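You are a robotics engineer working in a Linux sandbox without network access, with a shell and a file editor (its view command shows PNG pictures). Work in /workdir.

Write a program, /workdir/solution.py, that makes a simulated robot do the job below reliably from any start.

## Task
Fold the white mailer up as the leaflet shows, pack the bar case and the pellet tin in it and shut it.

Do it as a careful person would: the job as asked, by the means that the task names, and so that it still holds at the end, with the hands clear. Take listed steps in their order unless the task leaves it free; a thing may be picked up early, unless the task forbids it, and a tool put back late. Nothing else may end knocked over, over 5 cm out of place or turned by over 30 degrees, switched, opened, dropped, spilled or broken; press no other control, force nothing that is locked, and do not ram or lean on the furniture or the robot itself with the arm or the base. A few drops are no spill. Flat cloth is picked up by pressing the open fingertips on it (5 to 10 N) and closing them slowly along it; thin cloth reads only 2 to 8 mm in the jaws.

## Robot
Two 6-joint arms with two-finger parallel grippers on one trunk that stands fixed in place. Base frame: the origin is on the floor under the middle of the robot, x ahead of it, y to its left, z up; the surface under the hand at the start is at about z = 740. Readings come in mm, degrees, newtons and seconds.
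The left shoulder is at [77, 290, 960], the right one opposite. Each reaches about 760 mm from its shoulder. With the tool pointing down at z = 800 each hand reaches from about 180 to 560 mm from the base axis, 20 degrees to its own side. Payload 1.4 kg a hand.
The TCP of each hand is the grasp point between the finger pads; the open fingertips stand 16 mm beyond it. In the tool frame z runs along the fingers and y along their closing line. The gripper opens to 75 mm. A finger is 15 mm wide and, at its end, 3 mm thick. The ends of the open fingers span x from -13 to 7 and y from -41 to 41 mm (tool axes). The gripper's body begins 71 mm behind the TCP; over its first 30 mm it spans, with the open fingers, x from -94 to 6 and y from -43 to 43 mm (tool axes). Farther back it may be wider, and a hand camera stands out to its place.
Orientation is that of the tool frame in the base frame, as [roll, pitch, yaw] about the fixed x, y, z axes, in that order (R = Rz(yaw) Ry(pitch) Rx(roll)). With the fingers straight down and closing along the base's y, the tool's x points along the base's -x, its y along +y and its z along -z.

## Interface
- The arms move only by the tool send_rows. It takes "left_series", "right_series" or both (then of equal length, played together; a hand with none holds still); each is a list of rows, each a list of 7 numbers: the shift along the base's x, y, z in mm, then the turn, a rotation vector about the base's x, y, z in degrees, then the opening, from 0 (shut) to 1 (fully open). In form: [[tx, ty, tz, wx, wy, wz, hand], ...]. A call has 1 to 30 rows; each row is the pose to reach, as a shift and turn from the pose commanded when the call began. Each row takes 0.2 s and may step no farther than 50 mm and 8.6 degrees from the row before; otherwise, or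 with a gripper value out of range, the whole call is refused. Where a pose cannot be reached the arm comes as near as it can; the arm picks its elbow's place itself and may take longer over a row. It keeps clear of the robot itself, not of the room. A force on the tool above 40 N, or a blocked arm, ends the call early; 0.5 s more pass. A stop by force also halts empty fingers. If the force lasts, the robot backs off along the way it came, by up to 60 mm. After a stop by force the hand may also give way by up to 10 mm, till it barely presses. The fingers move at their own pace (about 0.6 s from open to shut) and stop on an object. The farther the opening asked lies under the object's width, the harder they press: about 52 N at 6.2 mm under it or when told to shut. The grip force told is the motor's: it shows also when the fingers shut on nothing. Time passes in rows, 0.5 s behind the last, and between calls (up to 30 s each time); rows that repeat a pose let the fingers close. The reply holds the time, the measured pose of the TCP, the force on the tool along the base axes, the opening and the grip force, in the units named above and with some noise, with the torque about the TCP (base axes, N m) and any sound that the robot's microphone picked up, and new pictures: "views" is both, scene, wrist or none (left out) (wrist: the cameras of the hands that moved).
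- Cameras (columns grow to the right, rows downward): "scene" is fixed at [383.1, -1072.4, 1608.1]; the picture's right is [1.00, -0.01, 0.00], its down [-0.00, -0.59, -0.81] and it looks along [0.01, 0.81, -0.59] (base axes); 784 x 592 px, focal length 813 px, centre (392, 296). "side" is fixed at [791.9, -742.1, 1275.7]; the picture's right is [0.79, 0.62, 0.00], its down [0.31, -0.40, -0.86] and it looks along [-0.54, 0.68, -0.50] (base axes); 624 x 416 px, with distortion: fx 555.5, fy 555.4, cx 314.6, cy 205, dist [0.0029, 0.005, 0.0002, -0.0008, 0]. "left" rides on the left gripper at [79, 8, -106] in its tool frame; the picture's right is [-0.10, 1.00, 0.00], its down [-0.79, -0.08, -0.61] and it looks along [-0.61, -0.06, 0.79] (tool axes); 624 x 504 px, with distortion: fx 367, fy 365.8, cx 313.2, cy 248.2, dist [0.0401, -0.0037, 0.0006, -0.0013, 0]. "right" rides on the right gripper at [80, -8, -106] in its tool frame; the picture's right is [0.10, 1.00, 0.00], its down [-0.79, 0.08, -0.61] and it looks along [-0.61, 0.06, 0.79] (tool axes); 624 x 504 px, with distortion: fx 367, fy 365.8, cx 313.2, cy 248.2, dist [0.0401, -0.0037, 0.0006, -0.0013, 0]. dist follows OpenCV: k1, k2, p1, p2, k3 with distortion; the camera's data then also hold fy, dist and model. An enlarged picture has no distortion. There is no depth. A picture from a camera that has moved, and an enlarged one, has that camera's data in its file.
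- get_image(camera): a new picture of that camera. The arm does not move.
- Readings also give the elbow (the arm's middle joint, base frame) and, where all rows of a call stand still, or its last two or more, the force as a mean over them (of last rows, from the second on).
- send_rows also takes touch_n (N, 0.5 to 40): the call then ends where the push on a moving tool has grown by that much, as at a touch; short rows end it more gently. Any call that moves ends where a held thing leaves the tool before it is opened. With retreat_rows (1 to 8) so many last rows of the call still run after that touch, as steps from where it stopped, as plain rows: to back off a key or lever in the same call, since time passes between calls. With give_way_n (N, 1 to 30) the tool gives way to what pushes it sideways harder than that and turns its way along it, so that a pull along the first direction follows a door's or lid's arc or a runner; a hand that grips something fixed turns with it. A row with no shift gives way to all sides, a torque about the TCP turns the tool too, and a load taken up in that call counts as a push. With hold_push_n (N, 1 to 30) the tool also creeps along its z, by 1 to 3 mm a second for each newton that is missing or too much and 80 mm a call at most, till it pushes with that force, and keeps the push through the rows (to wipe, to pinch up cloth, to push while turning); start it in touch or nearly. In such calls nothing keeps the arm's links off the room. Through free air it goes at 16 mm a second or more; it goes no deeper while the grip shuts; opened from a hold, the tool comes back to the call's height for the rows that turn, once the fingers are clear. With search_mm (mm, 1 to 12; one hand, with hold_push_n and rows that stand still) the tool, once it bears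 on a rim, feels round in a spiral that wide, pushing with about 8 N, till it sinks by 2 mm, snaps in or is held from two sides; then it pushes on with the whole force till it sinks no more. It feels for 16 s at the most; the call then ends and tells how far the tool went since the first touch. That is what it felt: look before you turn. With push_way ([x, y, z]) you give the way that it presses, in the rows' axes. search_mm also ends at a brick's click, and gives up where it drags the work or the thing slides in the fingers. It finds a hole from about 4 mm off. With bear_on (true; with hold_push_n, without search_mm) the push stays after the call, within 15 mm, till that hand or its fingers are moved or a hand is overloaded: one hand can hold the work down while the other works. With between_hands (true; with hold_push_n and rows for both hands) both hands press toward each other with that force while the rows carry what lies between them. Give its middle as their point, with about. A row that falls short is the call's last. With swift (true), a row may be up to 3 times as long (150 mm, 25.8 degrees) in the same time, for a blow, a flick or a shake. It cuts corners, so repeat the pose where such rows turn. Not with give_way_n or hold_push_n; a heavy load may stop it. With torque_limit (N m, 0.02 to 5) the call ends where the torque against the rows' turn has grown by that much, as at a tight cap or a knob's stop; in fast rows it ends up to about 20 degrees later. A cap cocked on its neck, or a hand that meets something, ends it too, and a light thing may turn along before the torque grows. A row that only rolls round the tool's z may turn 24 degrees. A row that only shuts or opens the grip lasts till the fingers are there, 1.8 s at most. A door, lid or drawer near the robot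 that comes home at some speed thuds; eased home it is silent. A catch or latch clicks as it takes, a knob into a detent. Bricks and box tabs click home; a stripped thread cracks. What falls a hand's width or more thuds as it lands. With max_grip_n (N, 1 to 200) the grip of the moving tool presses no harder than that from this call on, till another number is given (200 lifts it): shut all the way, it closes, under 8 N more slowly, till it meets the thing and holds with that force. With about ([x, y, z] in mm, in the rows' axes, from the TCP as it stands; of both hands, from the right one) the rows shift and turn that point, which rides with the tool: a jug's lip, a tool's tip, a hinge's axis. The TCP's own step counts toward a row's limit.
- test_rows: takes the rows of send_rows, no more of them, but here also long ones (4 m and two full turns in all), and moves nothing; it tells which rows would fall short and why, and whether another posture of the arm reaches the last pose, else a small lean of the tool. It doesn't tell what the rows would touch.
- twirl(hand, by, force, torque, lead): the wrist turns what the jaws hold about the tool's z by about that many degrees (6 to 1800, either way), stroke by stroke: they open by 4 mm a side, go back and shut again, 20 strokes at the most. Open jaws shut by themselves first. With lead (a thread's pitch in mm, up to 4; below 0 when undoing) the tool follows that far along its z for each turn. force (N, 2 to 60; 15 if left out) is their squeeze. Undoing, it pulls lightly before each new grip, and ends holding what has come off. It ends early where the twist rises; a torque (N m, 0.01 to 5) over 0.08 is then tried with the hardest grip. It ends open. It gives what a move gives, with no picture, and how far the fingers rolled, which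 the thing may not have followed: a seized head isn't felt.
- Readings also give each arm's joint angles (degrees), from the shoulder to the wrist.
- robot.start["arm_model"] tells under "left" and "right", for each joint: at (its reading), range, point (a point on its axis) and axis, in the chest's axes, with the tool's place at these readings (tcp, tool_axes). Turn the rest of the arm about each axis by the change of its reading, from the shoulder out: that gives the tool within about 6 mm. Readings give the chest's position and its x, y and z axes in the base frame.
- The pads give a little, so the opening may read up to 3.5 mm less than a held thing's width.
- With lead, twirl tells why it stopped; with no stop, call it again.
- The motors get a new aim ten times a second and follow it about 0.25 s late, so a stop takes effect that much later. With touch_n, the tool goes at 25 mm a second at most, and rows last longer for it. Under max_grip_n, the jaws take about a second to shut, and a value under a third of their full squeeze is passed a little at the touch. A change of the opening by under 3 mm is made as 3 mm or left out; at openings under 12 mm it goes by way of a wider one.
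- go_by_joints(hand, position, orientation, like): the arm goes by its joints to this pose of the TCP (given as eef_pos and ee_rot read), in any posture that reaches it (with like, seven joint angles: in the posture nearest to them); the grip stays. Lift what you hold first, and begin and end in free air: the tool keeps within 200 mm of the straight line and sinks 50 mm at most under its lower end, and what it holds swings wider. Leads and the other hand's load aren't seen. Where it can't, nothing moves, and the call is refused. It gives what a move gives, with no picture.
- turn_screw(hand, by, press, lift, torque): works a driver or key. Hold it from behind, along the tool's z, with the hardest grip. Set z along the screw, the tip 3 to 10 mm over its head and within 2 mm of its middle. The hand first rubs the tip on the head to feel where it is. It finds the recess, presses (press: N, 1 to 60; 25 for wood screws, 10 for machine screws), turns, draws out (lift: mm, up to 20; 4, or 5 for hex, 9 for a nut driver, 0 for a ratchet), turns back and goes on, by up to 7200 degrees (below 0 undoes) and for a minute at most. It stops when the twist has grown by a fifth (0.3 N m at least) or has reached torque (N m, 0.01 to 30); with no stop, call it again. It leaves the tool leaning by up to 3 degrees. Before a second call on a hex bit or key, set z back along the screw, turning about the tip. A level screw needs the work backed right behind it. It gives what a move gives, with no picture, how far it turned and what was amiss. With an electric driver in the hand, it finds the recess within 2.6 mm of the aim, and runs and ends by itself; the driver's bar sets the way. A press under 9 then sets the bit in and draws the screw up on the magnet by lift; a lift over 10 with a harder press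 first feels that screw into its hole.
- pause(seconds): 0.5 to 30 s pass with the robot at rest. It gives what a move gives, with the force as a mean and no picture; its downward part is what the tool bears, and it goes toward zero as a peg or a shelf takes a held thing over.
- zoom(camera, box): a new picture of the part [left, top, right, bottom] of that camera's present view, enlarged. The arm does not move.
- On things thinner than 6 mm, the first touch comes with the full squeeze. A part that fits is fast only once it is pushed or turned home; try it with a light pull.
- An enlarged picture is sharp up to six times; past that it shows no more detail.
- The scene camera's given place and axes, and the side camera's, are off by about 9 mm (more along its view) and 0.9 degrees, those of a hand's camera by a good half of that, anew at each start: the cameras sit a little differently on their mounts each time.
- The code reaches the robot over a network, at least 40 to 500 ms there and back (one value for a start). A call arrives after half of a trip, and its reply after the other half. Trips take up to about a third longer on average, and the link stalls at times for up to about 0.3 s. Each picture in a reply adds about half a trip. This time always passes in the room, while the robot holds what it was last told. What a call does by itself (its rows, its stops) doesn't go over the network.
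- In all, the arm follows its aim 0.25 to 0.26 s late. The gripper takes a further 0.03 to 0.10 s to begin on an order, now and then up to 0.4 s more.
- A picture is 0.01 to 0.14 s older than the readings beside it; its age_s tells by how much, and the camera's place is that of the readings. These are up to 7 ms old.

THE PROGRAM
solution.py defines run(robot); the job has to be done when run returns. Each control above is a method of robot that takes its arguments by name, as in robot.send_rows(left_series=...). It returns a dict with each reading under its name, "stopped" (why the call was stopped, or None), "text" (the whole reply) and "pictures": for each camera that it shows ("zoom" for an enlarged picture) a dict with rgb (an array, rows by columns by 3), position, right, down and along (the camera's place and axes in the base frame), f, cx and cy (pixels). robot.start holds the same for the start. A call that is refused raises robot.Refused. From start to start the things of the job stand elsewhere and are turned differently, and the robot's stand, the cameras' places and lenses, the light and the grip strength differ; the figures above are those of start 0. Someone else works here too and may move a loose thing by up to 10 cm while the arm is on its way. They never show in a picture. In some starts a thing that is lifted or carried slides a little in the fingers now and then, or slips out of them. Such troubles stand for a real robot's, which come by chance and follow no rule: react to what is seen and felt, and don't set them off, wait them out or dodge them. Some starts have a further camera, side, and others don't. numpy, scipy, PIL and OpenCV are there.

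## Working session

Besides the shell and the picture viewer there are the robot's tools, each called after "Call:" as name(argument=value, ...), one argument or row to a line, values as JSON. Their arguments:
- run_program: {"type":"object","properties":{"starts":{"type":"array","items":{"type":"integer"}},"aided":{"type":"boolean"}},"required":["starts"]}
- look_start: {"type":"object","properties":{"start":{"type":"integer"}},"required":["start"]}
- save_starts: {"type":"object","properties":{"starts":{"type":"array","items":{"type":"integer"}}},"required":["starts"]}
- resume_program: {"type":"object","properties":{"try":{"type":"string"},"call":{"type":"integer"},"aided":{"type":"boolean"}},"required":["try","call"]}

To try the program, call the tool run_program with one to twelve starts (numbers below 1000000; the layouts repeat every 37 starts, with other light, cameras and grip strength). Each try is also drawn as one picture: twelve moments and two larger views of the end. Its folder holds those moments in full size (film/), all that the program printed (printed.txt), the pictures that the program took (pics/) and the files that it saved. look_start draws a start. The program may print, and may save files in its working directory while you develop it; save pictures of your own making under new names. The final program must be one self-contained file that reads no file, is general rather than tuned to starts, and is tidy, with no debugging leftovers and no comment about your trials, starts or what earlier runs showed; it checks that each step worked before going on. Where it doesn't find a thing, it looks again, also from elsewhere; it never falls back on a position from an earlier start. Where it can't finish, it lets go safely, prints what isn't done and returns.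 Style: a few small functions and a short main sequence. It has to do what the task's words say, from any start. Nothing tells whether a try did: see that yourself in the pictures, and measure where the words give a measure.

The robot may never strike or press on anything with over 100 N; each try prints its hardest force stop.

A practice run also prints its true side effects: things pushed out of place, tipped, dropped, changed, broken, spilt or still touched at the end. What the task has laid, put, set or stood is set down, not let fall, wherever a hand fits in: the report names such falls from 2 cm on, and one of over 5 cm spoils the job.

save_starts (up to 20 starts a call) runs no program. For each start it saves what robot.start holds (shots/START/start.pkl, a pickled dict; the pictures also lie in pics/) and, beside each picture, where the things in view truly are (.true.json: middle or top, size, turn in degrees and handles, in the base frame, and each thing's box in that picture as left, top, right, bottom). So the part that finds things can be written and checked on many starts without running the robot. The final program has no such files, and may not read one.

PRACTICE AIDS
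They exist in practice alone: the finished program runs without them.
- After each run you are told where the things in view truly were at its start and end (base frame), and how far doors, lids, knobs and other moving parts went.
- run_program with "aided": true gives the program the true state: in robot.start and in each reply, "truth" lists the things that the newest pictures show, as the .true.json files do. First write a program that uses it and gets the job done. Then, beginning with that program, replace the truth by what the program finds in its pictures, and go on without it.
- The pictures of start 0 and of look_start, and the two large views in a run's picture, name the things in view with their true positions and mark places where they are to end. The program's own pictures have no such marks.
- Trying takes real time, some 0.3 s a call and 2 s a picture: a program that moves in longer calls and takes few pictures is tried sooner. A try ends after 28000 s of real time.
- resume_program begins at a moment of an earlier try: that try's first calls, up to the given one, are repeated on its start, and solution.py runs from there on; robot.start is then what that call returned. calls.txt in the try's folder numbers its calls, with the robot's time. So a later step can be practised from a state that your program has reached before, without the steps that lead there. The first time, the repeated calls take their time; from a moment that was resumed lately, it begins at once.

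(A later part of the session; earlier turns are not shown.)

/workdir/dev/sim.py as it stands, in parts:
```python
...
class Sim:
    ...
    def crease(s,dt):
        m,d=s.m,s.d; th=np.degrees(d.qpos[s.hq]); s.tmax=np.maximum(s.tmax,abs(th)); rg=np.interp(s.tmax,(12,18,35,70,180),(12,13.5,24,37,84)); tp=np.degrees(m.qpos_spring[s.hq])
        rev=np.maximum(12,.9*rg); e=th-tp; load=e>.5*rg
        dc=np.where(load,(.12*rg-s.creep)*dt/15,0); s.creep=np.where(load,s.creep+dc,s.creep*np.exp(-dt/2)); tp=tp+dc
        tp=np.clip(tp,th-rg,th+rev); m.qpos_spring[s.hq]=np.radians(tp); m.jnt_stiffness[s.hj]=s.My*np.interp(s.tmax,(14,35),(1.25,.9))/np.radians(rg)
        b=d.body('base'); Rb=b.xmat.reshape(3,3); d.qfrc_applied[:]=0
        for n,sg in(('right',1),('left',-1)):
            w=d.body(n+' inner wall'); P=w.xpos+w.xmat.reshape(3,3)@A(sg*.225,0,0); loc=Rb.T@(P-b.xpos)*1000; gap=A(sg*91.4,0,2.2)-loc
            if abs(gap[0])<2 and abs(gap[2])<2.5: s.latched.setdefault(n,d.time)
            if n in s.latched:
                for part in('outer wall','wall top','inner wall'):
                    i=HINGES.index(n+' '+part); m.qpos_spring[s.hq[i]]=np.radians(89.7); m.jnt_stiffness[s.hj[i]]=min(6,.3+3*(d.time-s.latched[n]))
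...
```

```bash
cd /workdir/dev; export OMP_NUM_THREADS=1; sed -i 's/abs(gap\[2\])<2.5/abs(gap[2])<4.5/' sim.py; python3 rt.py ears packed '8..11' > /tmp/a.txt; python3 rt.py packed shut '12..15' >> /tmp/a.txt; grep -v '^under\|^wing\|^tuck\|^let go\|^home' /tmp/a.txt | cut -c1-220 | sed 's/box [^|]*|//'
```

```text
righted: at356,2,-89 tilt5 FW90 BW91 lid-9 ROW15 RWT-0 RIW-0 RLW3 | R 100,62,110 e -0,-2,1 F -2,-4,0
up: BW77 RFE89 RBE88 ROW85 RWT4 RIW3 | R 103,-16,108 e -2,-1,1 F -1,-4,-0
over: BW79 ROW87 RWT68 RIW62 | R 65,-7,48 e 5,-2,-0 F 0,-1,-6
  ~ heard: click, click
pinched: BW80 RBE90 ROW89 RWT85 RIW96 | R 94,-3,24 e 0,2,1 F -2,-0,-3 w10
dragged: FW85 BW81 RWT88 RIW93 | R 94,-3,22 e 0,2,-2 F -2,-1,-25 w10
opened: BW82 RWT86 RIW89 | R 94,-6,14 e 0,-1,-1 F -0,-1,-1 w45
seen:  BW83 RWT89 RIW90
up: LFE89 LBE89 LOW86 LIW3 | L -104,-14,107 e 1,1,0 F 1,-4,0
over: FW85 BW85 ROW90 LOW88 LWT92 LIW34 | L -67,-7,48 e -6,-2,-1 F 0,-1,-7
  ~ heard: click, click
pinched: LOW90 LWT91 LIW90 | L -96,-4,23 e -3,1,-0 F 1,1,-3 w10
dragged:
opened: BW84 LWT90 | L -95,-6,14 e -2,-1,-1 F -0,-1,-1 w45
seen:  FW84
bar case [380. 479. -80.] [381.  478.  -80.1]:
fetched: @b1,8,86,-1 | L 0,6,82 e 0,-3,-3 F 3,3,2 w43 SWING left finger 0 x bar case
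laid: @b-1,6,10,0 | L 0,6,6 e 0,-3,-1 F -1,-0,-1 w54
before: | L -1,-32,6 e -1,-2,-2 F -1,-1,-1
shoved: @b-0,30,10,-2 | L 0,-20,8 e 0,-4,-0 F 2,5,-1 w43
seen: 
pellet tin [ 378. -478.    0.] [ 377. -477.    0.]:
fetched: @p-0,-11,87 | R -1,-18,83 e -1,-2,-2 F -3,3,1 w52 SWING right finger 0 x pellet tin
in: at360,3,-89 @b-1,31,10,0 @p2,-16,12 | R 2,-18,8 e 2,-4,-2 F -2,4,-0 w52
laid: @p2,-16,10 | R -1,-16,6 e -1,-2,-1 F 1,1,-1 w66
seen: 
gripped:  at360,3,-89 FW84 BW87 lid-14 TF2 RFE90 RBE90 ROW90 RWT90 RIW90 LFE90 LBE90 LOW90 LWT90 LIW90 @b-1,31,10,0 @p2,-16,10 |
rolled: at361,4,-89 BW84 lid-42 TF108 @b-0,31,10,0 @p3,-17,10 | R 35,110,146 e -0,-4,1 F -3,1,-4 w3
seen:  lid-19 RLW-0
gripped: at361,4,-88 BW88 lid-10 RLW1 @b0,31,10,0 @p2,-16,10 | R 110,68,118 e -1,-2,2 F -1,-2,-1 w3
rolled: at361,4,-89 BW85 lid-7 RLW90 @b-0,31,10,0 @p3,-16,10 | R 86,47,124 e -1,0,2 F -4,3,-1 w3
pinched: BW88 lid-8 RLW180 @p1,-17,10 | R 58,64,119 e 7,-1,2 F -6,1,-2 w3
seen:  RLW99 @b-1,31,10,0
gripped: BW88 lid-10 LLW1 @b0,31,10,0 | L -110,68,118 e 0,-2,2 F 1,-2,-1 w3 | R 46,-11,4 e 1,-2,1 F -0,-0,-18
rolled: BW84 lid-7 LLW90 @b-1,31,10,0 | L -86,47,124 e 1,-0,2 F 4,2,-2 w3 right j5 x tuck flap
pinched: at362,3,-89 BW87 lid-8 LLW180 @b-1,31,10,0 @p2,-16,10 | L -58,66,118 e -6,1,1 F 5,2,-2 w4 right j5 x tuck flap
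seen:  LLW99
down: BW90 lid42 TF81 @p2,-17,10 | R -1,-53,120 e -1,-2,-3 F 1,-1,-3
seen:  at362,3,-89 lid88 TF91 @b-1,31,10,0 @p2,-16,10
```

```bash
cd /workdir/dev; ls; wc -l *.py; cat mk.py
```

```text
base.py
core.py
cp.py
debug.py
devrun.py
errfit.py
flat.py
fr.py
job.py
kin.py
lay.py
lg.py
logrobot.py
mk.py
mk.sh
model.py
mont.py
moves.py
old
rect.py
rt.py
see.py
seq.txt
sim.py
steps.py
t1.py
t2.py
t3.py
t4.py
t5.py
t6.py
t7.py
tips.py
top.py
truthsee.py
v1.py
v2.py
v3.py
vt.py
x.py
x1.py
x2.py
x3.py
    81 base.py
   227 core.py
    11 cp.py
    64 debug.py
    76 devrun.py
    36 errfit.py
    57 flat.py
    26 fr.py
    52 job.py
    27 kin.py
    11 lay.py
     6 lg.py
    22 logrobot.py
     9 mk.py
   116 model.py
    10 mont.py
   269 moves.py
    24 rect.py
    22 rt.py
   223 see.py
   229 sim.py
   450 steps.py
     7 t1.py
     8 t2.py
     5 t3.py
    18 t4.py
    12 t5.py
    15 t6.py
     7 t7.py
    23 tips.py
    16 top.py
    49 truthsee.py
    12 v1.py
    30 v2.py
    18 v3.py
    27 vt.py
     1 x.py
     7 x1.py
    35 x2.py
     7 x3.py
  2345 total
"""mk.py [try call] 'step; step' -> solution.py (development build)"""
import sys,pickle,base64,zlib,os,py_compile
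os.chdir('/workdir/dev'); a=sys.argv[1:]
src=''.join(open(f).read() for f in('core.py','model.py','see.py','moves.py','steps.py','job.py','debug.py','devrun.py','x.py')); state,call='',0
if len(a)==3:
    call=int(a[1]); state=base64.b64encode(zlib.compress(pickle.load(open(f'../runs/{a[0]}/log.pkl','rb'))[1][call])).decode()
import re; a[-1]=re.sub(r'(\d+)\.\.(\d+)',lambda m:';'.join(f'do(rig,{i})' for i in range(int(m[1]),int(m[2])+1)),a[-1])
steps=[x.strip() for x in a[-1].split(';')]; steps=[x.replace(',R',',rig.right').replace(',L',',rig.left') if '(' in x else x+'(rig)' for x in steps]
open('../solution.py','w').write(src+f'\nSTATE, CALL, STEPS, QUIET = {state!r}, {call}, {steps!r}, {not call}\n'); py_compile.compile('../solution.py',doraise=True)
```

```bash
cd /workdir/dev; cat core.py model.py
```

```text
"""Folds a roll-end mailer from its flat blank, packs the bar case and the pellet tin, and shuts it."""
from collections import namedtuple
from copy import deepcopy

import cv2
import numpy as np
from scipy.spatial.transform import Rotation

TABLE = 740.0
UP, NONE = np.array([0.0, 0.0, 1.0]), np.zeros(3)
COMPLIANCE = np.array([0.8, 0.77, 0.75, 5.2, 6.0, 6.0])  # of the joints, degrees per N m
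FRICTION = np.array([0.2, 0.36, 0.35, 0.3, 0.3, 0.25])  # by so many degrees a joint trails its command
JOINTS = [0, 1, 3, 4, 5, 6]  # the readings list one more joint, which is fixed


class Failed(Exception):
    """A step of the job could not be done."""


# ---------------------------------------------------------------- geometry

def vec(*values):
    return np.array(values, float)


def unit(v):
    return np.asarray(v, float) / np.linalg.norm(v)


def cos(degrees):
    return np.cos(np.radians(degrees))


def sin(degrees):
    return np.sin(np.radians(degrees))


def turn(axis, degrees):
    x, y, z = unit(axis)
    k = np.array([[0, -z, y], [z, 0, -x], [-y, x, 0]])
    return np.eye(3) + sin(degrees) * k + (1 - cos(degrees)) * k @ k


def rotvec(matrix):
    return np.degrees(Rotation.from_matrix(matrix).as_rotvec())


def from_rotvec(degrees):
    return Rotation.from_rotvec(np.radians(degrees)).as_matrix()


def heading(degrees):
    return vec(cos(degrees), sin(degrees), 0)


def tool(camera, lean=None, tilt=0):
    """Fingers down with the camera on the given side, then the wrist leant over by tilt toward lean."""
    x = unit(camera)
    upright = np.column_stack([x, np.cross(-UP, x), -UP])
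    return turn(np.cross(UP, lean), tilt) @ upright if tilt else upright


# ---------------------------------------------------------------- arms

# The end of a finger (+1 or -1 along the tool's y; 0 is midway between them) at point, pushing with force.
Aim = namedtuple('Aim', 'point axes width force finger torque', defaults=(0.0, NONE, 0, NONE))


def fingertip(width, finger):
    return vec(0, finger * (width / 2 + 1), 16)


class Arm:
    def __init__(self, name, start):
        model, chest = start['arm_model'][name], vec(*start['chest position'])
        self.name = name
        self.side = 1 if name == 'left' else -1
        self.zero, self.limits = np.array(model['at'])[JOINTS], np.array(model['range'])[JOINTS]
        self.pivots = np.array(model['point'])[JOINTS] + chest
        self.axes = np.array(model['axis'])[JOINTS]
        self.tcp, self.tool_axes = model['tcp'] + chest, np.array(model['tool_axes']).T
        self.offsets = np.zeros(6)  # true joint angles less their readings
        self.read(start)
        self.command = self.reading
        self.aim, self.wanted, self.travel = Aim(self.tip(), *self.reading[1:]), self.joints, np.zeros(6)

    def read(self, reply):
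        rotation = Rotation.from_euler('xyz', reply[self.name + '_ee_rot'], degrees=True).as_matrix()
        self.width = reply[self.name + '_gripper_width']
        self.reading = (vec(*reply[self.name + '_eef_pos']), rotation, self.width)
        self.joints = np.array(reply[self.name + '_joint angles'])[JOINTS]
        self.force = -vec(*reply.get(self.name + '_mean force', reply[self.name + '_ft_force']))

    def halt(self):
        """Takes the pose that the hand has got to for its command and its aim."""
        self.command, self.wanted = (*self.reading[:2], self.command[2]), self.joints + self.offsets
        self.aim = Aim(self.tip(), self.forward(self.wanted)[1], self.command[2])

    def tip(self, finger=0):
        position, rotation, _ = self.forward(self.joints + self.offsets)
        return position + rotation @ fingertip(self.width, finger)

    def forward(self, joints):
        """The TCP, the tool's axes and the Jacobian (mm and radians) at these joint angles."""
        rotation, shift, pivots, axes = np.eye(3), np.zeros(3), [], []
        for pivot, axis, angle in zip(self.pivots, self.axes, joints - self.zero):
            pivots.append(rotation @ pivot + shift)
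            axes.append(rotation @ axis)
            rotation = rotation @ turn(axis, angle)
            shift = pivots[-1] - rotation @ pivot
        position = rotation @ self.tcp + shift
        jacobian = np.vstack([np.cross(axes, position - pivots).T, np.transpose(axes)])
        return position, rotation @ self.tool_axes, jacobian

    def solve(self, position, rotation):
        """Joint angles, wrist up, that come nearest to this pose, and by how many mm they miss it."""
        reach = position - self.pivots[0]
        joints = vec(-self.side * np.degrees(np.arctan2(reach[1], reach[0])), 35, 105, 50, 90, 0)
        scale = vec(1, 1, 1, 200, 200, 200)
        for _ in range(60):
            at, axes, jacobian = self.forward(joints)
            error = np.r_[position - at, np.radians(rotvec(rotation @ axes.T))] * scale
            if np.linalg.norm(error) < 0.02:
                break
            jacobian = jacobian * scale[:, None]
            step = np.degrees(np.linalg.solve(jacobian.T @ jacobian + 4 * np.eye(6), jacobian.T @ error))
            joints = np.clip(joints + step * min(1, 30 / abs(step).max()), *self.limits.T)
        return joints, np.linalg.norm(error)

    def reaches(self, aim):
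        """Whether the arm gets to this aim with something to spare, its camera clear of the table and the robot's platform."""
        position = aim.point - aim.axes @ fingertip(aim.width, aim.finger)
        joints, miss = self.solve(position + 12 * unit(position - self.pivots[1]), aim.axes)
        x, _, z = position + aim.axes @ vec(102, 8 * self.side, -108)
        return miss < 0.5 and (abs(joints[:, None] - self.limits) > 5).all() and z > TABLE + 25 and (x > 150 or z > 930)

    def lead_to(self, aim):
        """Joint angles to command for the next aim: the soft joints must be led past it, for its force and their friction."""
        offset = aim.axes @ fingertip(aim.width, aim.finger)
        joints, miss = self.solve(aim.point - offset, aim.axes)
        if miss > 5:
            raise Failed(f'the {self.name} hand cannot reach {np.round(aim.point)}')
        torque = self.forward(joints)[2].T @ np.r_[aim.force, np.cross(offset, aim.force) + aim.torque] / 1000
        self.aim, self.wanted, self.travel = aim, joints, np.clip(self.travel + (joints - self.wanted) / 0.2, -1, 1)
        return joints - self.offsets + torque * COMPLIANCE + self.travel * FRICTION

    def pose(self, joints):
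        return (*self.forward(joints)[:2], self.aim.width)


def pose_gap(a, b):
    return np.linalg.norm(b[0] - a[0]), np.linalg.norm(rotvec(b[1] @ a[1].T)), abs(b[2] - a[2])


def between(a, b, share):
    rotation = from_rotvec(share * rotvec(b[1] @ a[1].T)) @ a[1]
    return a[0] + share * (b[0] - a[0]), rotation, a[2] + share * (b[2] - a[2])


class Rig:
    """Both arms, moved through lists of aims."""

    def __init__(self, robot):
        self.robot = robot
        self.arms = self.left, self.right = Arm('left', robot.start), Arm('right', robot.start)
        self.belief, self.parked, self.rolled, self.packed, self.clicks = Belief(), {}, set(), set(), 0

    @property
    def box(self):
        return Mailer(self.belief.values)

    def note(self, reply):
        self.left.read(reply)
        self.right.read(reply)
        self.clicks += (reply.get('heard') or '').count('click')
        return reply

    def play(self, poses, hold=0, **options):
        """Sends each arm its list of poses, one a row."""
        count = max(map(len, poses.values())) + hold
        poses = {arm: rows + rows[-1:] * (count - len(rows)) for arm, rows in poses.items()}
        for first in range(0, count, 30):
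            series = {arm.name + '_series': [
                [*map(float, p - arm.command[0]), *map(float, rotvec(r @ arm.command[1].T)), float(w / 75)]
                for p, r, w in rows[first:first + 30]] for arm, rows in poses.items()}
            reply = self.note(self.robot.send_rows(**series, **options))
            for arm, rows in poses.items():
                arm.command = rows[first:first + 30][-1]
            if reply['stopped']:
                for arm in self.arms:
                    arm.halt()
                raise Failed('a move was stopped: ' + str(reply['stopped']))

    def together(self, aims, step=30, **options):
        """Takes each arm along straight lines through its aims, in steps of at most this many mm."""
        rows = {arm: [arm.command] for arm in aims}
        for stage in zip(*aims.values()):
            legs = {arm: (rows[arm][-1], arm.pose(arm.lead_to(aim))) for arm, aim in zip(aims, stage)}
            count = max(1, *(int(np.ceil(np.divide(pose_gap(*leg), (step, 8, 25)).max())) for leg in legs.values()))
            for arm, leg in legs.items():
                rows[arm] += [between(*leg, (i + 1) / count) for i in range(count)]
        self.play({arm: poses[1:] for arm, poses in rows.items()}, **options)

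    def move(self, arm, *aims, **options):
        self.together({arm: aims}, **options)

    def swing_rows(self, arm, aim):
        """Rows through free air that turn every joint evenly, so that none meets its limit on the way."""
        first, last = arm.solve(*arm.command[:2])[0], arm.lead_to(aim)
        fine = [arm.pose(first + s * (last - first)) for s in np.linspace(0, 1, 121)]
        floor = min(fine[0][0][2], fine[-1][0][2])
        fine = [(vec(p[0], p[1], max(p[2], floor)), r, w) for p, r, w in fine]
        rows = [arm.command]
        for pose, following in zip(fine, fine[1:]):
            shift, angle, _ = pose_gap(rows[-1], following)
            if shift > 48 or angle > 8.4:
                rows.append(pose)
        return rows[1:] + fine[-1:]

    def swing(self, *pairs):
        """Takes each (arm, aim) through free air, all at once."""
        self.play({arm: self.swing_rows(arm, aim) for arm, aim in pairs}, hold=1)
        for arm, _ in pairs:
            shift, angle, _ = pose_gap(arm.command, arm.reading)
            if shift > 15 or angle > 5:
                arm.halt()
                raise Failed(f'the {arm.name} arm fell short by {shift:.0f} mm and {angle:.0f} degrees')


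# ---------------------------------------------------------------- the mailer

def mirrored(points, x=1, y=1):
    return [(px * x, py * y) for px, py in points]


def both_halves(points, x=1, y=1):
    return points + mirrored(points, x, y)[::-1]


def panel_table():
    """Name: parent, a point of the crease, the way out from it, outline. Flat blank, mm, x to the right, y to the lid."""
    notch = [(11 * cos(a), 11 * sin(a) - 115) for a in (0, 35, 70)]
    tuck = [(57.5 + 25 * cos(a), 250 + 25 * sin(a)) for a in (0, 22, 45, 68, 90)]
    ear = [(95, 57.5), (141, 57.5), (145, 61.5), (145, 97.5), (120, 111.5), (95, 113)]
    wing = [(86.8, 118.5), (97, 120.5), (110, 127.5), (122, 138.5), (139, 162.5), (139, 195.5), (86.8, 213.5)]
    inner = [(166.1, 51.5), (225, 48.7), (225, 38.5), (228, 37), (228, 20), (225, 18.5)]
    table = {'base': (None, (0, 0), (1, 0), both_halves([(98.2, -54), (98.2, 54)], x=-1)),
             'front wall': ('base', (0, -54), (0, -1), both_halves([(95, -54), (95, -115)] + notch, x=-1)),
             'back wall': ('base', (0, 54), (0, 1), both_halves([(95, 54), (95, 115)], x=-1)),
             'lid': ('back wall', (0, 115), (0, 1), both_halves([(86.8, 115), (86.8, 219.5)], x=-1)),
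             'tuck flap': ('lid', (0, 219.5), (0, 1), both_halves([(82.5, 219.5)] + tuck, x=-1))}
    for side, s in ('right', 1), ('left', -1):
        for name, parent, y, outline in (
                ('front ear', 'front wall', -85, mirrored(ear, y=-1)), ('back ear', 'back wall', 85, ear),
                ('lid wing', 'lid', 166, wing), ('outer wall', 'base', 0, both_halves([(98.2, 55.5), (159.3, 55.5)], y=-1)),
                ('wall top', side + ' outer wall', 0, both_halves([(159.3, 52), (166.1, 52)], y=-1)),
                ('inner wall', side + ' wall top', 0, both_halves(inner, y=-1))):
            table[f'{side} {name}'] = (parent, (outline[0][0] * s, y), (s, 0), mirrored(outline, x=s))
    return table


HALF_CARD = 1.5
PANELS = panel_table()
SLOTS = [mirrored([(89.5, 17), (92.8, 17), (92.8, 40), (89.5, 40)], x, y) for x in (1, -1) for y in (1, -1)]
HINGES = list(PANELS)[1:]
FOLD_RANGES = {'front wall': (0, 108), 'back wall': (0, 108), 'outer wall': (0, 96), 'lid': (-56, 96), 'flap': (-8, 112),
               'ear': (-56, 112), 'wing': (-8, 124)}
CORNERS = [mirrored(pair, x) for x in (1, -1) for pair in (  # inner corners of the blank that face each other
    [(91, 221), (-152, -62)], [(152, 62), (-152, -62)], [(91, 221), (0, -109)])]


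def panel_map():
    """The flat blank as a picture of panel numbers, two pixels a mm."""
    numbers = np.full((1200, 1200), 255, np.uint8)
    for number, outline in [*enumerate(panel[3] for panel in PANELS.values()), *((255, slot) for slot in SLOTS)]:
        cv2.fillPoly(numbers, [np.int32(np.round(2 * np.array(outline) + 600))], number)
    return numbers


def panel_at(points):
    columns, rows = np.clip(np.round(2 * points[..., :2] + 600), 0, 1199).astype(int).T
    return PANEL_MAP[rows, columns].T


def edge_points():
    """Points along all edges of the panels: the panel's number, the point, the way out, and whether it is a cut edge."""
    found = []
    outlines = [(number, panel[3], 1) for number, panel in enumerate(PANELS.values())] + [(0, slot, -1) for slot in SLOTS]
    for number, outline, way in outlines:
        corners = np.array([(*corner, 0) for corner in outline])
        way *= np.sign(cv2.contourArea(np.float32(outline), True))
        for a, b in zip(corners, np.roll(corners, -1, 0)):
            count = max(1, int(np.linalg.norm(b - a) / 4))
            found += [(number, a + (b - a) * (i + 0.5) / count, way * unit(np.cross(b - a, UP))) for i in range(count)]
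    numbers, points, outward = map(np.array, zip(*found))
    return numbers, points, outward, panel_at(points + outward) == 255


def lineage(name):
    return [name] + lineage(PANELS[name][0]) if name else []


PANEL_MAP = panel_map()
EDGES = edge_points()
MOVES_WITH = np.array([[hinge in lineage(name) for hinge in HINGES] for name in PANELS])


class Mailer:
    """The mailer with its base at x, y and yaw, and its creases folded by these angles."""

    def __init__(self, values):
        self.centre, self.yaw = vec(values[0], values[1], TABLE), values[2]
        self.axes = turn(UP, self.yaw)
        self.x, self.y = self.axes.T[:2]
        self.folds = dict(zip(HINGES, values[3:]))
        self.frames, self.hinges = {'base': (self.axes, self.at(0, 0, HALF_CARD))}, []
        for name, angle in self.folds.items():
            parent, crease, out, _ = PANELS[name]
            axes, shift = self.frames[parent]
            crease, axis = vec(*crease, 0), vec(out[1], -out[0], 0)
            own = axes @ turn(axis, angle)
            self.frames[name] = own, shift + (axes - own) @ crease
            self.hinges.append((shift + axes @ crease, axes @ axis))

    def folded(self, folds):
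        return Mailer(np.r_[self.centre[:2], self.yaw, list((self.folds | folds).values())])

    def at(self, x, y, z=0):
        return self.centre + self.axes @ vec(x, y, z)

    def on(self, panel, x, y, z=0):
        """Where the point x, y of the flat blank has got to, z above the middle of the card."""
        axes, shift = self.frames[panel]
        return shift + axes @ vec(x, y, z)

    def cover(self, eye, points):
        """How far the first panel on each line of sight lies in front of its point (very negative: there is none)."""
        axes, shifts = map(np.array, zip(*self.frames.values()))
        start = np.einsum('kij,ki->kj', axes, eye - shifts)[:, None]
        way = (points - eye) @ axes
        share = -start[..., 2] / (way[..., 2] + 1e-9)
        hit = (panel_at(start + share[..., None] * way) == np.arange(len(axes))[:, None]) & (share > 0)
        return np.where(hit, 1 - share, -9).max(0) * np.linalg.norm(points - eye, axis=1)
```

```bash
cd /workdir/dev; cat see.py moves.py
```

```text
# ---------------------------------------------------------------- seeing

def sample(image, pixels):
    if pixels.size == 0:
        return pixels[..., 0]
    return cv2.remap(image, np.float32(pixels), None, cv2.INTER_LINEAR)


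class View:
    """A picture, sorted into white card, wooden table and black robot, and the camera that took it."""

    def __init__(self, picture, arm=None):
        self.lens, self.arm = picture, arm
        self.eye, self.axes = vec(*picture['position']), np.transpose([picture[k] for k in ('right', 'down', 'along')])
        self.given = self.eye, self.axes
        self.rgb = cv2.GaussianBlur(np.float32(picture['rgb']), (0, 0), 0.8) + 1
        red, blue = self.rgb[..., 0], self.rgb[..., 2]
        self.light, self.pale = np.log(blue), np.log(blue / red)
        self.card = np.float32((blue > 0.77 * red) & (red > 70))
        self.wood = np.float32((blue < 0.73 * red) & (red > 70))
        self.blue = np.float32((blue > 1.5 * red) & (blue > 45))
        dark = cv2.morphologyEx(np.float32((self.rgb.max(2) < 70) & (red < blue + 13)), cv2.MORPH_OPEN, np.ones((11, 11)))
        self.clear = 1 - cv2.dilate(dark, np.ones((7, 7)))

    def project(self, points):
        local = (points - self.eye) @ self.axes
        x, y = (np.clip(local[..., i] / np.maximum(local[..., 2], 1), -1.5, 1.5) for i in (0, 1))
        k1, k2, p1, p2, k3 = np.zeros(5) if self.lens.get('dist') is None else self.lens['dist']
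        r = x * x + y * y
        radial = 1 + k1 * r + k2 * r ** 2 + k3 * r ** 3
        x, y = x * radial + 2 * p1 * x * y + p2 * (r + 2 * x * x), y * radial + p1 * (r + 2 * y * y) + 2 * p2 * x * y
        return np.stack([self.lens['f'] * x + self.lens['cx'], self.lens.get('fy', self.lens['f']) * y + self.lens['cy']], -1)

    def gradient(self, points, directions):
        """How many pixels each point moves along its direction in the picture for a mm along x, y and z."""
        return np.column_stack([((self.project(points + e) - self.project(points - e)) * directions).sum(1) / 2 for e in np.eye(3)])

    def from_above(self, image, centre, cells, cell, height=0):
        """The image laid on a level square grid round centre; rows go along y and columns along x."""
        x, y = np.meshgrid(*[np.arange(-cells, cells + 1.0) * cell] * 2)
        return sample(image, self.project(np.dstack([x + centre[0], y + centre[1], 0 * x + TABLE + height])))

    def edges(self, box, wanted=None):
        """Points of the mailer where bright card should give way to something darker, with their pixels and ways out."""
        panels, points, out, cut = (column if wanted is None else column[wanted[EDGES[0]]] for column in EDGES)
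        axes, shifts = (np.array(part)[panels] for part in zip(*box.frames.values()))
        points, out = shifts + np.einsum('nij,nj->ni', axes, points), np.einsum('nij,nj->ni', axes, out)
        distance = np.linalg.norm(self.eye - points, axis=1)
        sight = (self.eye - points) / distance[:, None]
        facing, end_on = (axes[..., 2] * sight).sum(1), (out * sight).sum(1)
        face = np.sign(facing)[:, None] * axes[..., 2]
        points, across = points + HALF_CARD * face, out * abs(facing)[:, None] - face * end_on[:, None]
        pixels = self.project(points)
        normals = (self.project(points + np.cross(out, face)) - pixels) @ [[0, 1], [-1, 0]]
        normals *= np.sign(((self.project(points + across) - pixels) * normals).sum(1))[:, None]
        normals /= np.linalg.norm(normals, axis=1)[:, None] + 1e-9
        cut = cut & (2 * HALF_CARD * end_on * self.lens['f'] / distance > 1.5)
        outline = (abs(facing) > 0.2) & (box.cover(self.eye, points + 5 * across) < -999)
        use = (cut | outline) & (sample(self.clear, pixels[None])[0] > 0.99) & (box.cover(self.eye, points + 0.5 * (face + out)) < 0)
        return panels[use], points[use], pixels[use], normals[use]

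    def nearest_edges(self, pixels, normals, reach):
        """For each pixel, how far along its normal the card ends, and whether it does end within reach."""
        steps = np.arange(-reach - 0.5, reach + 0.6, 0.5)
        starts = [pixels + along * normals @ [[0, 1], [-1, 0]] for along in (-2.5, 0, 2.5)]
        line = lambda image, by: sum(sample(image, start[:, None] + (steps + by)[:, None] * normals[:, None]) for start in starts) / 3
        drop = np.maximum(line(self.light, -1) - line(self.light, 1), 1.3 * (line(self.pale, -1) - line(self.pale, 1)))
        on_card = np.clip(1 + 3 * (line(self.pale, -2) + 0.26), 0, 1)
        score = np.minimum(drop, 0.5 + drop / 9) * on_card * line(self.clear, 3) * np.exp(-0.5 * (steps / reach) ** 2)
        rows, best = np.arange(len(pixels)), score[:, 1:-1].argmax(1) + 1
        before, peak, after = (drop[rows, best + i] for i in (-1, 0, 1))
        return steps[best] + 0.25 * np.clip((after - before) / (2 * peak - before - after + 1e-6), -2, 2), score[rows, best] > 0.1

    def fingertips(self, guesses):
        """The pixels of the ends of the dark fingers, which point up in a hand's picture."""
        found = []
        for column, row in guesses.astype(int) - 36:
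            window = cv2.resize(self.rgb[row:row + 84, column:column + 72, 0], None, fx=4, fy=4, interpolation=cv2.INTER_CUBIC)
            count, parts = cv2.connectedComponents(np.uint8(window < np.percentile(window, (5, 70)).mean()))
            rows, columns = np.nonzero(parts == 1 + np.bincount(parts[-1], minlength=count + 1)[1:].argmax())
            if len(rows) == 0 or rows.min() == 0:
                return np.full((2, 2), np.nan)
            found.append((column + columns[rows < rows.min() + 14].mean() / 4 - 0.4, row + rows.min() / 4 - 0.4))
        return np.array(found)


def match_shape(view, evidence, centre, height, solids, yaws, reach, cell):
    """Slides and turns a shape, given as convex solids about centre, over a view of the level at this height.
    Gives the x, y and yaw where the evidence is for it inside and against it just outside, and how well it fits."""
    origin, best = vec(centre[0], centre[1], TABLE), (-np.inf, None)
    cells, slack = int(max(np.linalg.norm(solid, axis=1).max() for solid in solids) * 1.2 / cell) + 8, int(reach / cell)
    evidence = view.from_above(evidence, centre, cells + slack, cell, height)
    for yaw in yaws:
        shape, band = np.zeros((2 * cells + 1,) * 2, np.float32), np.ones((11, 11))
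        for solid in solids:
            rays = origin + solid @ turn(UP, yaw).T - view.eye
            shadow = view.eye - origin + rays * (TABLE + height - view.eye[2]) / np.minimum(rays[:, 2:], -10)
            cv2.fillConvexPoly(shape, cv2.convexHull(np.int32(16 * (shadow[:, :2] / cell + cells))), 1, shift=4)
        shape = 2 * shape - cv2.dilate(shape, band) - 0.7 * cv2.erode(shape, band)
        _, score, _, found = cv2.minMaxLoc(cv2.matchTemplate(evidence, shape, cv2.TM_CCORR) / abs(shape).sum())
        if score > best[0]:
            best = score, np.r_[origin[:2] + (np.array(found) - slack) * cell, yaw]
    return best


def match_mailer(view, values, turns, reach):
    box = Mailer(np.r_[0, 0, 0, values[3:]])
    panels = [np.array([box.on(name, *corner) - box.centre for corner in panel[3]]) for name, panel in PANELS.items()]
    return match_shape(view, view.card - view.wood, values, 0, panels, values[2] + turns, reach, 4)


class Belief:
    """What the hands' pictures have shown so far. A Kalman filter over the mailer's place and folds and, for each arm,
    its joint offsets, the error in its camera's mount and the camera's wobble in the present picture."""

    PLACE, BOX = np.arange(3), np.arange(3 + len(HINGES))
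    ARM = {'left': len(BOX) + np.arange(18).reshape(3, 6), 'right': len(BOX) + np.arange(18, 36).reshape(3, 6)}

    def __init__(self):
        arm = np.repeat([1.2, 2.5, 4, 0.5, 1, 1], 3)
        self.spread = np.diag(np.r_[np.full(len(self.BOX), 0.1), arm, arm] ** 2)
        self.values = np.zeros(len(self.spread))

    def forget(self, indices, values, doubt):
        self.values[indices] = values
        self.spread[indices], self.spread[:, indices] = 0, 0
        self.spread[indices, indices] = np.square(doubt)

    def place_camera(self, view):
        """Puts the camera of a hand's view where it is believed to be; gives the hand's TCP, axes and Jacobian."""
        arm, (eye, camera) = view.arm, view.given
        arm.offsets, mount, wobble = self.values[self.ARM[arm.name]]
        read_at, read_axes, _ = arm.forward(arm.joints)
        at, axes, jacobian = arm.forward(arm.joints + arm.offsets)
        view.axes = axes @ read_axes.T @ camera @ from_rotvec((mount + wobble)[3:])
        view.eye = at + axes @ read_axes.T @ (eye + camera @ (mount + wobble)[:3] - read_at)
        return at, axes, jacobian

    def slopes(self, view, points, directions, panels=None):
        """How each point's pixel moves along its direction with each value. Points without panels ride with the hand."""
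        joints, mount, wobble = self.ARM[view.arm.name]
        gradients, slopes = view.gradient(points, directions), np.zeros((len(points), len(self.values)))
        about = lambda pivot: np.radians(np.cross(points - pivot, gradients))
        slopes[:, mount] = -np.hstack([gradients @ view.axes, about(view.eye) @ view.axes])
        if panels is not None:
            (tcp, _, jacobian), box = self.place_camera(view), Mailer(self.values)
            folds = np.column_stack([about(pivot) @ axis for pivot, axis in box.hinges]) * MOVES_WITH[panels]
            slopes[:, self.BOX] = np.hstack([gradients[:, :2], about(box.centre)[:, 2:], folds])
            slopes[:, joints] = -np.radians(gradients) @ jacobian[:3] - about(tcp) @ jacobian[3:]
            slopes[:, wobble] = slopes[:, mount]
        return slopes

    def begin(self, view):
        """Takes up a new view, and learns how the camera sits on the hand from the ends of the open fingers."""
        self.forget(self.ARM[view.arm.name][2], 0, np.repeat([0.5, 0.12], 3))
        tcp, axes, _ = self.place_camera(view)
        tips = np.array([tcp + axes @ vec(7, way * (view.arm.width / 2 + 2), 16) for way in (-1, 1)])
        misses = view.fingertips(view.project(tips)) - view.project(tips)
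        if abs(misses[0] - misses[1]).max() < 20 and np.linalg.norm(misses) < 4 + 30 * self.spread[(self.ARM[view.arm.name][1, 2],) * 2] ** 0.5:
            slopes = self.slopes(view, np.repeat(tips, 2, 0), np.tile(np.eye(2), (2, 1))) / 1.5
            self.spread = np.linalg.inv(np.linalg.inv(self.spread) + slopes.T @ slopes)
            self.values += self.spread @ slopes.T @ misses.ravel() / 1.5
        self.place_camera(view)

    def update(self, views, guess, reaches):
        """Fits all values to the edges in these views, from this guess at them, looking ever less far for the edges."""
        prior, certainty, self.values = self.values, np.linalg.inv(self.spread), guess.copy()
        for reach in reaches:
            information, pull, scale = certainty.copy(), certainty @ (prior - self.values), max(1.5, reach / 2)
            for view in views:
                self.place_camera(view)
                panels, points, pixels, normals = view.edges(Mailer(self.values))
                misses, found = view.nearest_edges(pixels, normals, reach)
                weights = found / (1 + (misses / scale) ** 2) ** 2 / (1.5 * scale) ** 2
                slopes = self.slopes(view, points, normals, panels)
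                information += slopes.T * weights @ slopes
                pull += slopes.T @ (weights * misses)
            self.values += np.linalg.solve(information, pull)
        self.spread = np.linalg.inv(information)
        for view in views:
            self.place_camera(view)


def support(views, values, reach=2, wanted=None):
    """For each panel, how many edge points the views should show and how many of them they do show."""
    box, counts = Mailer(values), np.zeros((2, len(PANELS)))
    for view in views:
        panels, _, pixels, normals = view.edges(box, wanted)
        counts += [np.bincount(panels, weights, len(PANELS)) for weights in (None, view.nearest_edges(pixels, normals, reach)[1])]
    return counts


def merit(views, values, reach=2, wanted=None):
    sought, met = support(views, values, reach, wanted).sum(1)
    return met - 0.4 * sought


def scan_folds(views, values, indices, reach=3):
    """The values with each of these folds, one after another, at the angle that the views bear out best."""
    values = values.copy()
    for index, limits in ((i, limits) for i in indices for kind, limits in FOLD_RANGES.items() if HINGES[i - 3].endswith(kind)):
        usual, angles, scores = values[index], np.arange(*limits, reach + 1), []
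        for values[index] in angles:
            scores.append(merit(views, values, reach, MOVES_WITH[:, index - 3]) - 0.12 * abs(values[index] - usual))
        values[index] = angles[np.argmax(scores)]
    return values


Item = namedtuple('Item', 'name width solid turns colour')
CASE = Item('bar case', 43, np.array([(x, y, z) for x in (-63, 63) for y in (-21.5, 21.5) for z in (0, 17)]), np.arange(-90, 90, 3), 'blue')
TIN = Item('pellet tin', 52, np.array([26 * heading(a) + 17 * UP for a in range(0, 360, 10)]), np.zeros(1), 'card')


def match_item(view, item, centre, reach, box):
    """The x, y and yaw at which a view shows the item, or None. The mailer is blotted out."""
    evidence = getattr(view, item.colour) - view.wood
    for name, panel in PANELS.items():
        cv2.fillPoly(evidence, [np.int32(view.project(np.array([box.on(name, *corner) for corner in panel[3]])))], 0)
    score, place = match_shape(view, evidence, centre, 17, [item.solid], item.turns, reach, 3)
    if score > (0.45 if item is CASE else 0.6):
        return match_shape(view, evidence, place, 17, [item.solid], place[2] + item.turns[::6] / 20, 8, 1)[1]


# ---------------------------------------------------------------- moves

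def shifted(aim, by):
    return aim._replace(point=aim.point + by, force=NONE, torque=NONE)


def raised(aim, by):
    return shifted(aim, by * UP)


def backed(aim, by):
    return shifted(aim, -by * aim.axes[:, 2])


def level(v):
    return unit(vec(v[0], v[1], 0))


def within_reach(arm, *aims):
    """These aims, with the wrist leant toward the shoulder, or from it, as far as it takes to reach them all."""
    axis = np.cross(UP, arm.pivots[0] - aims[0].point)
    for tilt in sorted(range(-20, 46, 5), key=abs):
        leant = [aim._replace(axes=turn(axis, tilt) @ aim.axes) for aim in aims]
        if all(map(arm.reaches, leant)):
            return leant
    return aims


def press(rig, aims, height=30):
    """Brings each arm down from above and leans it on its aim."""
    rig.together({arm: [raised(aim, height), raised(aim, 15), raised(aim, 1), aim._replace(force=aim.force / 2), aim] for arm, aim in aims.items()})


def lift_off(rig, *arms, by=40):
    rig.together({arm: [raised(arm.aim, 2), raised(arm.aim, by)] for arm in arms})


def draw_off(rig, *arms, by=70):
    """Takes the hands up from the work and apart."""
    rig.together({arm: [raised(arm.aim, 2), raised(arm.aim, by), *within_reach(arm, shifted(arm.aim, vec(0, 60 * arm.side, by + 20)))] for arm in arms}, step=45)


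def let_go(rig):
    """Opens the fingers a little and draws both hands back and up, from wherever they are."""
    for arm in rig.arms:
        arm.halt()
        aim = arm.aim._replace(width=min(75, arm.width + 20))
        height = max(0, TABLE + 130 - backed(aim, 45).point[2])
        try:
            rig.move(arm, aim, hold=1, max_grip_n=200)
            if height:
                rig.move(arm, *within_reach(arm, backed(aim, 45)), *within_reach(arm, raised(backed(aim, 45), height)), step=20)
        except Failed as trouble:
            print(f'While letting go, {trouble}.')


def watch_aim(rig, arm):
    """High up on the arm's own side of the mailer, with the camera looking across it."""
    box = rig.box
    x, y, _ = np.mean([box.on(name, *np.mean(panel[3], 0)) for name, panel in PANELS.items()], 0)
    own = vec(0, arm.side, 0)
    return within_reach(arm, Aim(vec(np.clip(x, 300, 430), y + 150 * arm.side, TABLE + 255), tool(own, own, 8), 75))[0]


def look(rig, arm):
    view = View(rig.robot.get_image(camera=arm.name)['pictures'][arm.name], arm)
    rig.belief.begin(view)
    return view


def fit(belief, views, guesses, creases, doubt):
    """The best belief that these views lead to from any of these guesses, with these creases free, and its merit."""
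    folds, fits = [3 + HINGES.index(name) for name in HINGES if name in creases], []
    for guess in [*guesses, scan_folds(views, guesses[0], folds[::-1], 6)] if folds else guesses:
        fine = deepcopy(belief)
        if doubt:
            fine.forget(fine.BOX, guess[fine.BOX], np.r_[doubt, doubt, doubt / 4, np.where(abs(guess[fine.BOX][3:]) > 4, 3, 0.5)])
        fine.forget(folds, guess[folds], 10)
        rough = deepcopy(fine)
        rough.update(views, guess, (20, 12, 8, 5))
        fine.update(views, scan_folds(views, rough.values, folds), (8, 6, 4, 3, 3))
        fits.append((fine, merit(views, fine.values)))
    belief, score = max(fits, key=lambda fitted: fitted[1])
    for view in views:
        belief.place_camera(view)
    return belief, score


def track(rig, views, expected, doubt, turns=0):
    """Fits the belief to these views, if they show the mailer. It may have slid by doubt and turned by turns, and the
    creases named in expected may have been folded, most likely to these angles."""
    likely = rig.belief.values.copy()
    likely[[3 + HINGES.index(name) for name in expected]] = list(expected.values())
    guesses = np.array([likely + share * (rig.belief.values - likely) for share in ((0, 0.45, 1) if expected else (0,))])
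    if turns:
        guesses[:, :3] = max((match_mailer(view, guesses[0], np.arange(-turns, turns + 1, 2), 60 + 3 * doubt) for view in views), key=lambda m: m[0])[1]
    belief, score = fit(rig.belief, views, guesses, expected, doubt)
    astray = [hinge for name, sought, met in zip(PANELS, *support(views, belief.values)) if sought - 1.6 * met > 6
              for hinge in lineage(name)[:2] if hinge.endswith(tuple(FOLD_RANGES))]
    if astray and abs(belief.values[belief.BOX][3:]).max() > 10:
        other, better = fit(rig.belief, views, [np.r_[belief.values[belief.BOX], guesses[0, len(belief.BOX):]]], [*expected, *astray], doubt)
        status(rig, f'astray {sorted({_short(n) for n in astray})} {score:.0f} {better:.0f}')
        belief = other if better > score + 8 else belief
    for view in views:
        belief.place_camera(view)
    sought, met = support(views, belief.values).sum(1)
    shown = met > max(50, 0.6 * sought)
    status(rig, f'met {met:.0f}/{sought:.0f}', not shown)
    if shown:
        rig.belief = belief
    for view in views:
        rig.belief.place_camera(view)
    return shown


def survey(rig, expected={}, doubt=10):
    """Looks at the mailer from both sides."""
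    rig.swing(*[(arm, watch_aim(rig, arm)) for arm in rig.arms])
    views = [look(rig, arm) for arm in rig.arms]
    if not (track(rig, views, expected, doubt) or track(rig, views, expected, 40, 90)):
        raise Failed('the mailer was lost from sight')
    return rig.box


def find_blank(rig):
    """Finds the blank, and learns where the hands truly are by looking at it in several postures."""
    scene, flat = View(rig.robot.start['pictures']['scene']), np.r_[400, np.zeros(18)]
    rig.belief.forget(rig.belief.PLACE, match_mailer(scene, flat, np.arange(0, 360, 4), 300)[1], (60, 60, 10))
    for camera, tilt, height in (90, 8, 255), (130, 35, 130), (180, 0, 130), (180, 52, 70):
        x, y, _ = rig.box.at(0, 50)
        rig.swing(*[(arm, *within_reach(arm, Aim(vec(np.clip(x - 30, 300, 420), y + (100 + height / 5) * arm.side, TABLE + height),
                                                 tool(heading(camera * arm.side), vec(0, arm.side, 0), tilt), 75))) for arm in rig.arms])
        for arm in rig.arms:
            track(rig, [look(rig, arm)], {}, 0, 14)
    survey(rig, doubt=0)


def rest_aim(arm):
    return Aim(vec(340, 330 * arm.side, 930), tool(heading(180), vec(0, arm.side, 0), 10), 75)


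def find_item(rig, arm, item, place):
    """Looks for the item with the hand's camera: at place, where it was last seen, and then all over the arm's side."""
    spots = [(x, y * arm.side) for y in (330, 150, 480) for x in (400, 580, 280)]
    for x, y, *_ in [place] * (place is not None) + spots:
        home = arm.pivots[0] - (x, y, arm.pivots[0][2])
        rig.swing((arm, Aim(vec(x, y, TABLE + 185) + max(70, np.linalg.norm(home) - 400) * unit(home), tool(home), 75)))
        found = match_item(look(rig, arm), item, (x, y), 170, rig.box)
        if found is not None:
            return found
    raise Failed(f'the {item.name} was not found')


def plan_grasp(arm, item, place):
    """A grasp across the item that the arm can reach, if possible with a slight lean toward the camera, or None."""
    home = level(arm.pivots[0] - place)
    cameras = [heading(place[2] + a) for a in (range(0, 360, 15) if item is TIN else (0, 180))]
    for tilt in 15, 5, 25, -5, -15, 30, -30:
        for camera in sorted(cameras, key=lambda c: -c @ home):
            aim = Aim(vec(place[0], place[1], TABLE + 2 + abs(tilt) / 8), tool(camera, camera, tilt), 75)
            if arm.reaches(aim) and arm.reaches(backed(aim, 80)):
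                return aim


def draw_near(rig, arm, item, place):
    """Hooks a finger over the far edge of the item and draws it toward the shoulder."""
    home = level(arm.pivots[0] - place)
    edge = vec(place[0], place[1], TABLE + 3) - home * (20 + max(item.solid @ turn(UP, place[2]).T @ -home))
    aim = Aim(edge, tool(home, home, 44), 0)
    rig.swing((arm, raised(aim, 50)))
    rig.move(arm, aim, aim._replace(point=edge + 150 * home, force=2 * home - 2 * UP), step=15)
    lift_off(rig, arm, by=60)
    return place + 130 * home


def pick_up(rig, arm, item, place):
    """Grips the item where it lies."""
    for _ in range(6):
        place = find_item(rig, arm, item, place)
        aim = plan_grasp(arm, item, place)
        if aim is None:
            place = draw_near(rig, arm, item, place)
            continue
        rig.swing((arm, backed(aim, 80)))
        closer = match_item(look(rig, arm), item, place, 15, rig.box)
        status(rig, f'{item.name} {place.round()} {closer}')
        if closer is None or abs((closer[2] - place[2] + 90) % 180 - 90) > 8:
            continue
        aim = shifted(aim, (closer - place) * (1, 1, 0))
        rig.move(arm, backed(aim, 30), backed(aim, 8), aim)
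        rig.move(arm, aim._replace(width=0), hold=4, max_grip_n=25)
        if abs(arm.width - item.width + 1) < 5:
            return
        rig.move(arm, aim, raised(aim, 60))
    raise Failed(f'the {item.name} could not be picked up')


def set_down(rig, arm, aim, width=75):
    rig.move(arm, raised(aim, 6), aim._replace(force=-2 * UP), step=15)
    rig.move(arm, aim._replace(width=width), hold=2, max_grip_n=200)


def park(rig, arm, item):
    """Moves the item, just above the table, out to where it is not in the way of the folding."""
    scene = View(rig.robot.get_image(camera='scene')['pictures']['scene'])
    pick_up(rig, arm, item, match_item(scene, item, (430, 300 * arm.side), 330, rig.box))
    grasp, spot = arm.aim, vec(380, 480 * arm.side, arm.aim.point[2])
    here, there = (np.degrees(np.arctan2(*(p - arm.pivots[0])[1::-1])) for p in (grasp.point, spot))
    aim = grasp._replace(point=spot, axes=turn(UP, there - here) @ grasp.axes)
    rig.move(arm, raised(grasp, 13), step=7)
    rig.move(arm, raised(aim, 13), step=25)
    set_down(rig, arm, aim)
    lift_off(rig, arm, by=70)
    rig.swing((arm, watch_aim(rig, arm)))
    rig.parked[item.name] = spot


def pinch_path(arm, places, own, other):
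    """Aims for a fingertip that pushes into one corner of the blank, toward the other hand, as it goes through these places."""
    for side in 1, -1:
        path = []
        for before, box in zip(places[:1] + places, places):
            inward, way = unit(box.at(*other) - box.at(*own)), box.at(*own) - before.at(*own)
            force = 1.5 * way / (np.linalg.norm(way) + 2) + inward - 2.5 * UP
            path += within_reach(arm, Aim(box.at(*own) + 8 * inward, tool(side * arm.side * np.cross(inward, UP)), 0, force))
            if inward[1] * arm.side > -0.55 or not arm.reaches(path[-1]):
                break
        else:
            return path


def plan_slide(rig, goal):
    """The two hands' paths that take the blank as far as they can toward this x, y and yaw, and where it then lies."""
    start, folds = rig.belief.values[:3], rig.belief.values[3:]
    for share in 1, 0.7, 0.4:
        places = [Mailer(np.r_[start + s * (goal - start), folds]) for s in np.linspace(0, share, 7)]
        for corners in sorted(CORNERS, key=lambda pair: -min(box.at(*corner)[0] for corner in pair for box in places)):
            corners = sorted(corners, key=lambda corner: -rig.box.at(*corner)[1])
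            paths = {arm: pinch_path(arm, places, *corners[::arm.side]) for arm in rig.arms}
            if all(paths.values()):
                return paths, start + share * (goal - start)
    raise Failed('the blank lies out of reach')


def line_up(rig):
    """Pinches the blank between the two hands, by two inner corners, and slides it."""
    paths, end = plan_slide(rig, blank_goal(rig.box))
    across = unit(paths[rig.left][0].point - paths[rig.right][0].point)
    outside = {arm: path[0]._replace(point=path[0].point + 21 * arm.side * across, force=-2.5 * UP) for arm, path in paths.items()}
    rig.swing(*[(arm, raised(aim, 50)) for arm, aim in outside.items()])
    press(rig, outside)
    rig.together({arm: path[:1] for arm, path in paths.items()}, step=12)
    status(rig, 'pinched')
    rig.together({arm: [*path[1:], path[-1]._replace(force=-UP)] for arm, path in paths.items()}, step=20)
    rig.belief.values[:3] = end
    status(rig, 'carried')
    draw_off(rig, *rig.arms)


def blank_goal(box):
    """Before the robot, with the lid to the left or the right."""
    yaw = 180 * round(box.yaw / 180)
    return vec(np.clip(box.centre[0] - 15, 340, 410), -40 * cos(yaw), yaw)


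def lined_up(rig):
    return (abs(rig.belief.values[:3] - blank_goal(rig.box)) < (30, 45, 7)).all()
```

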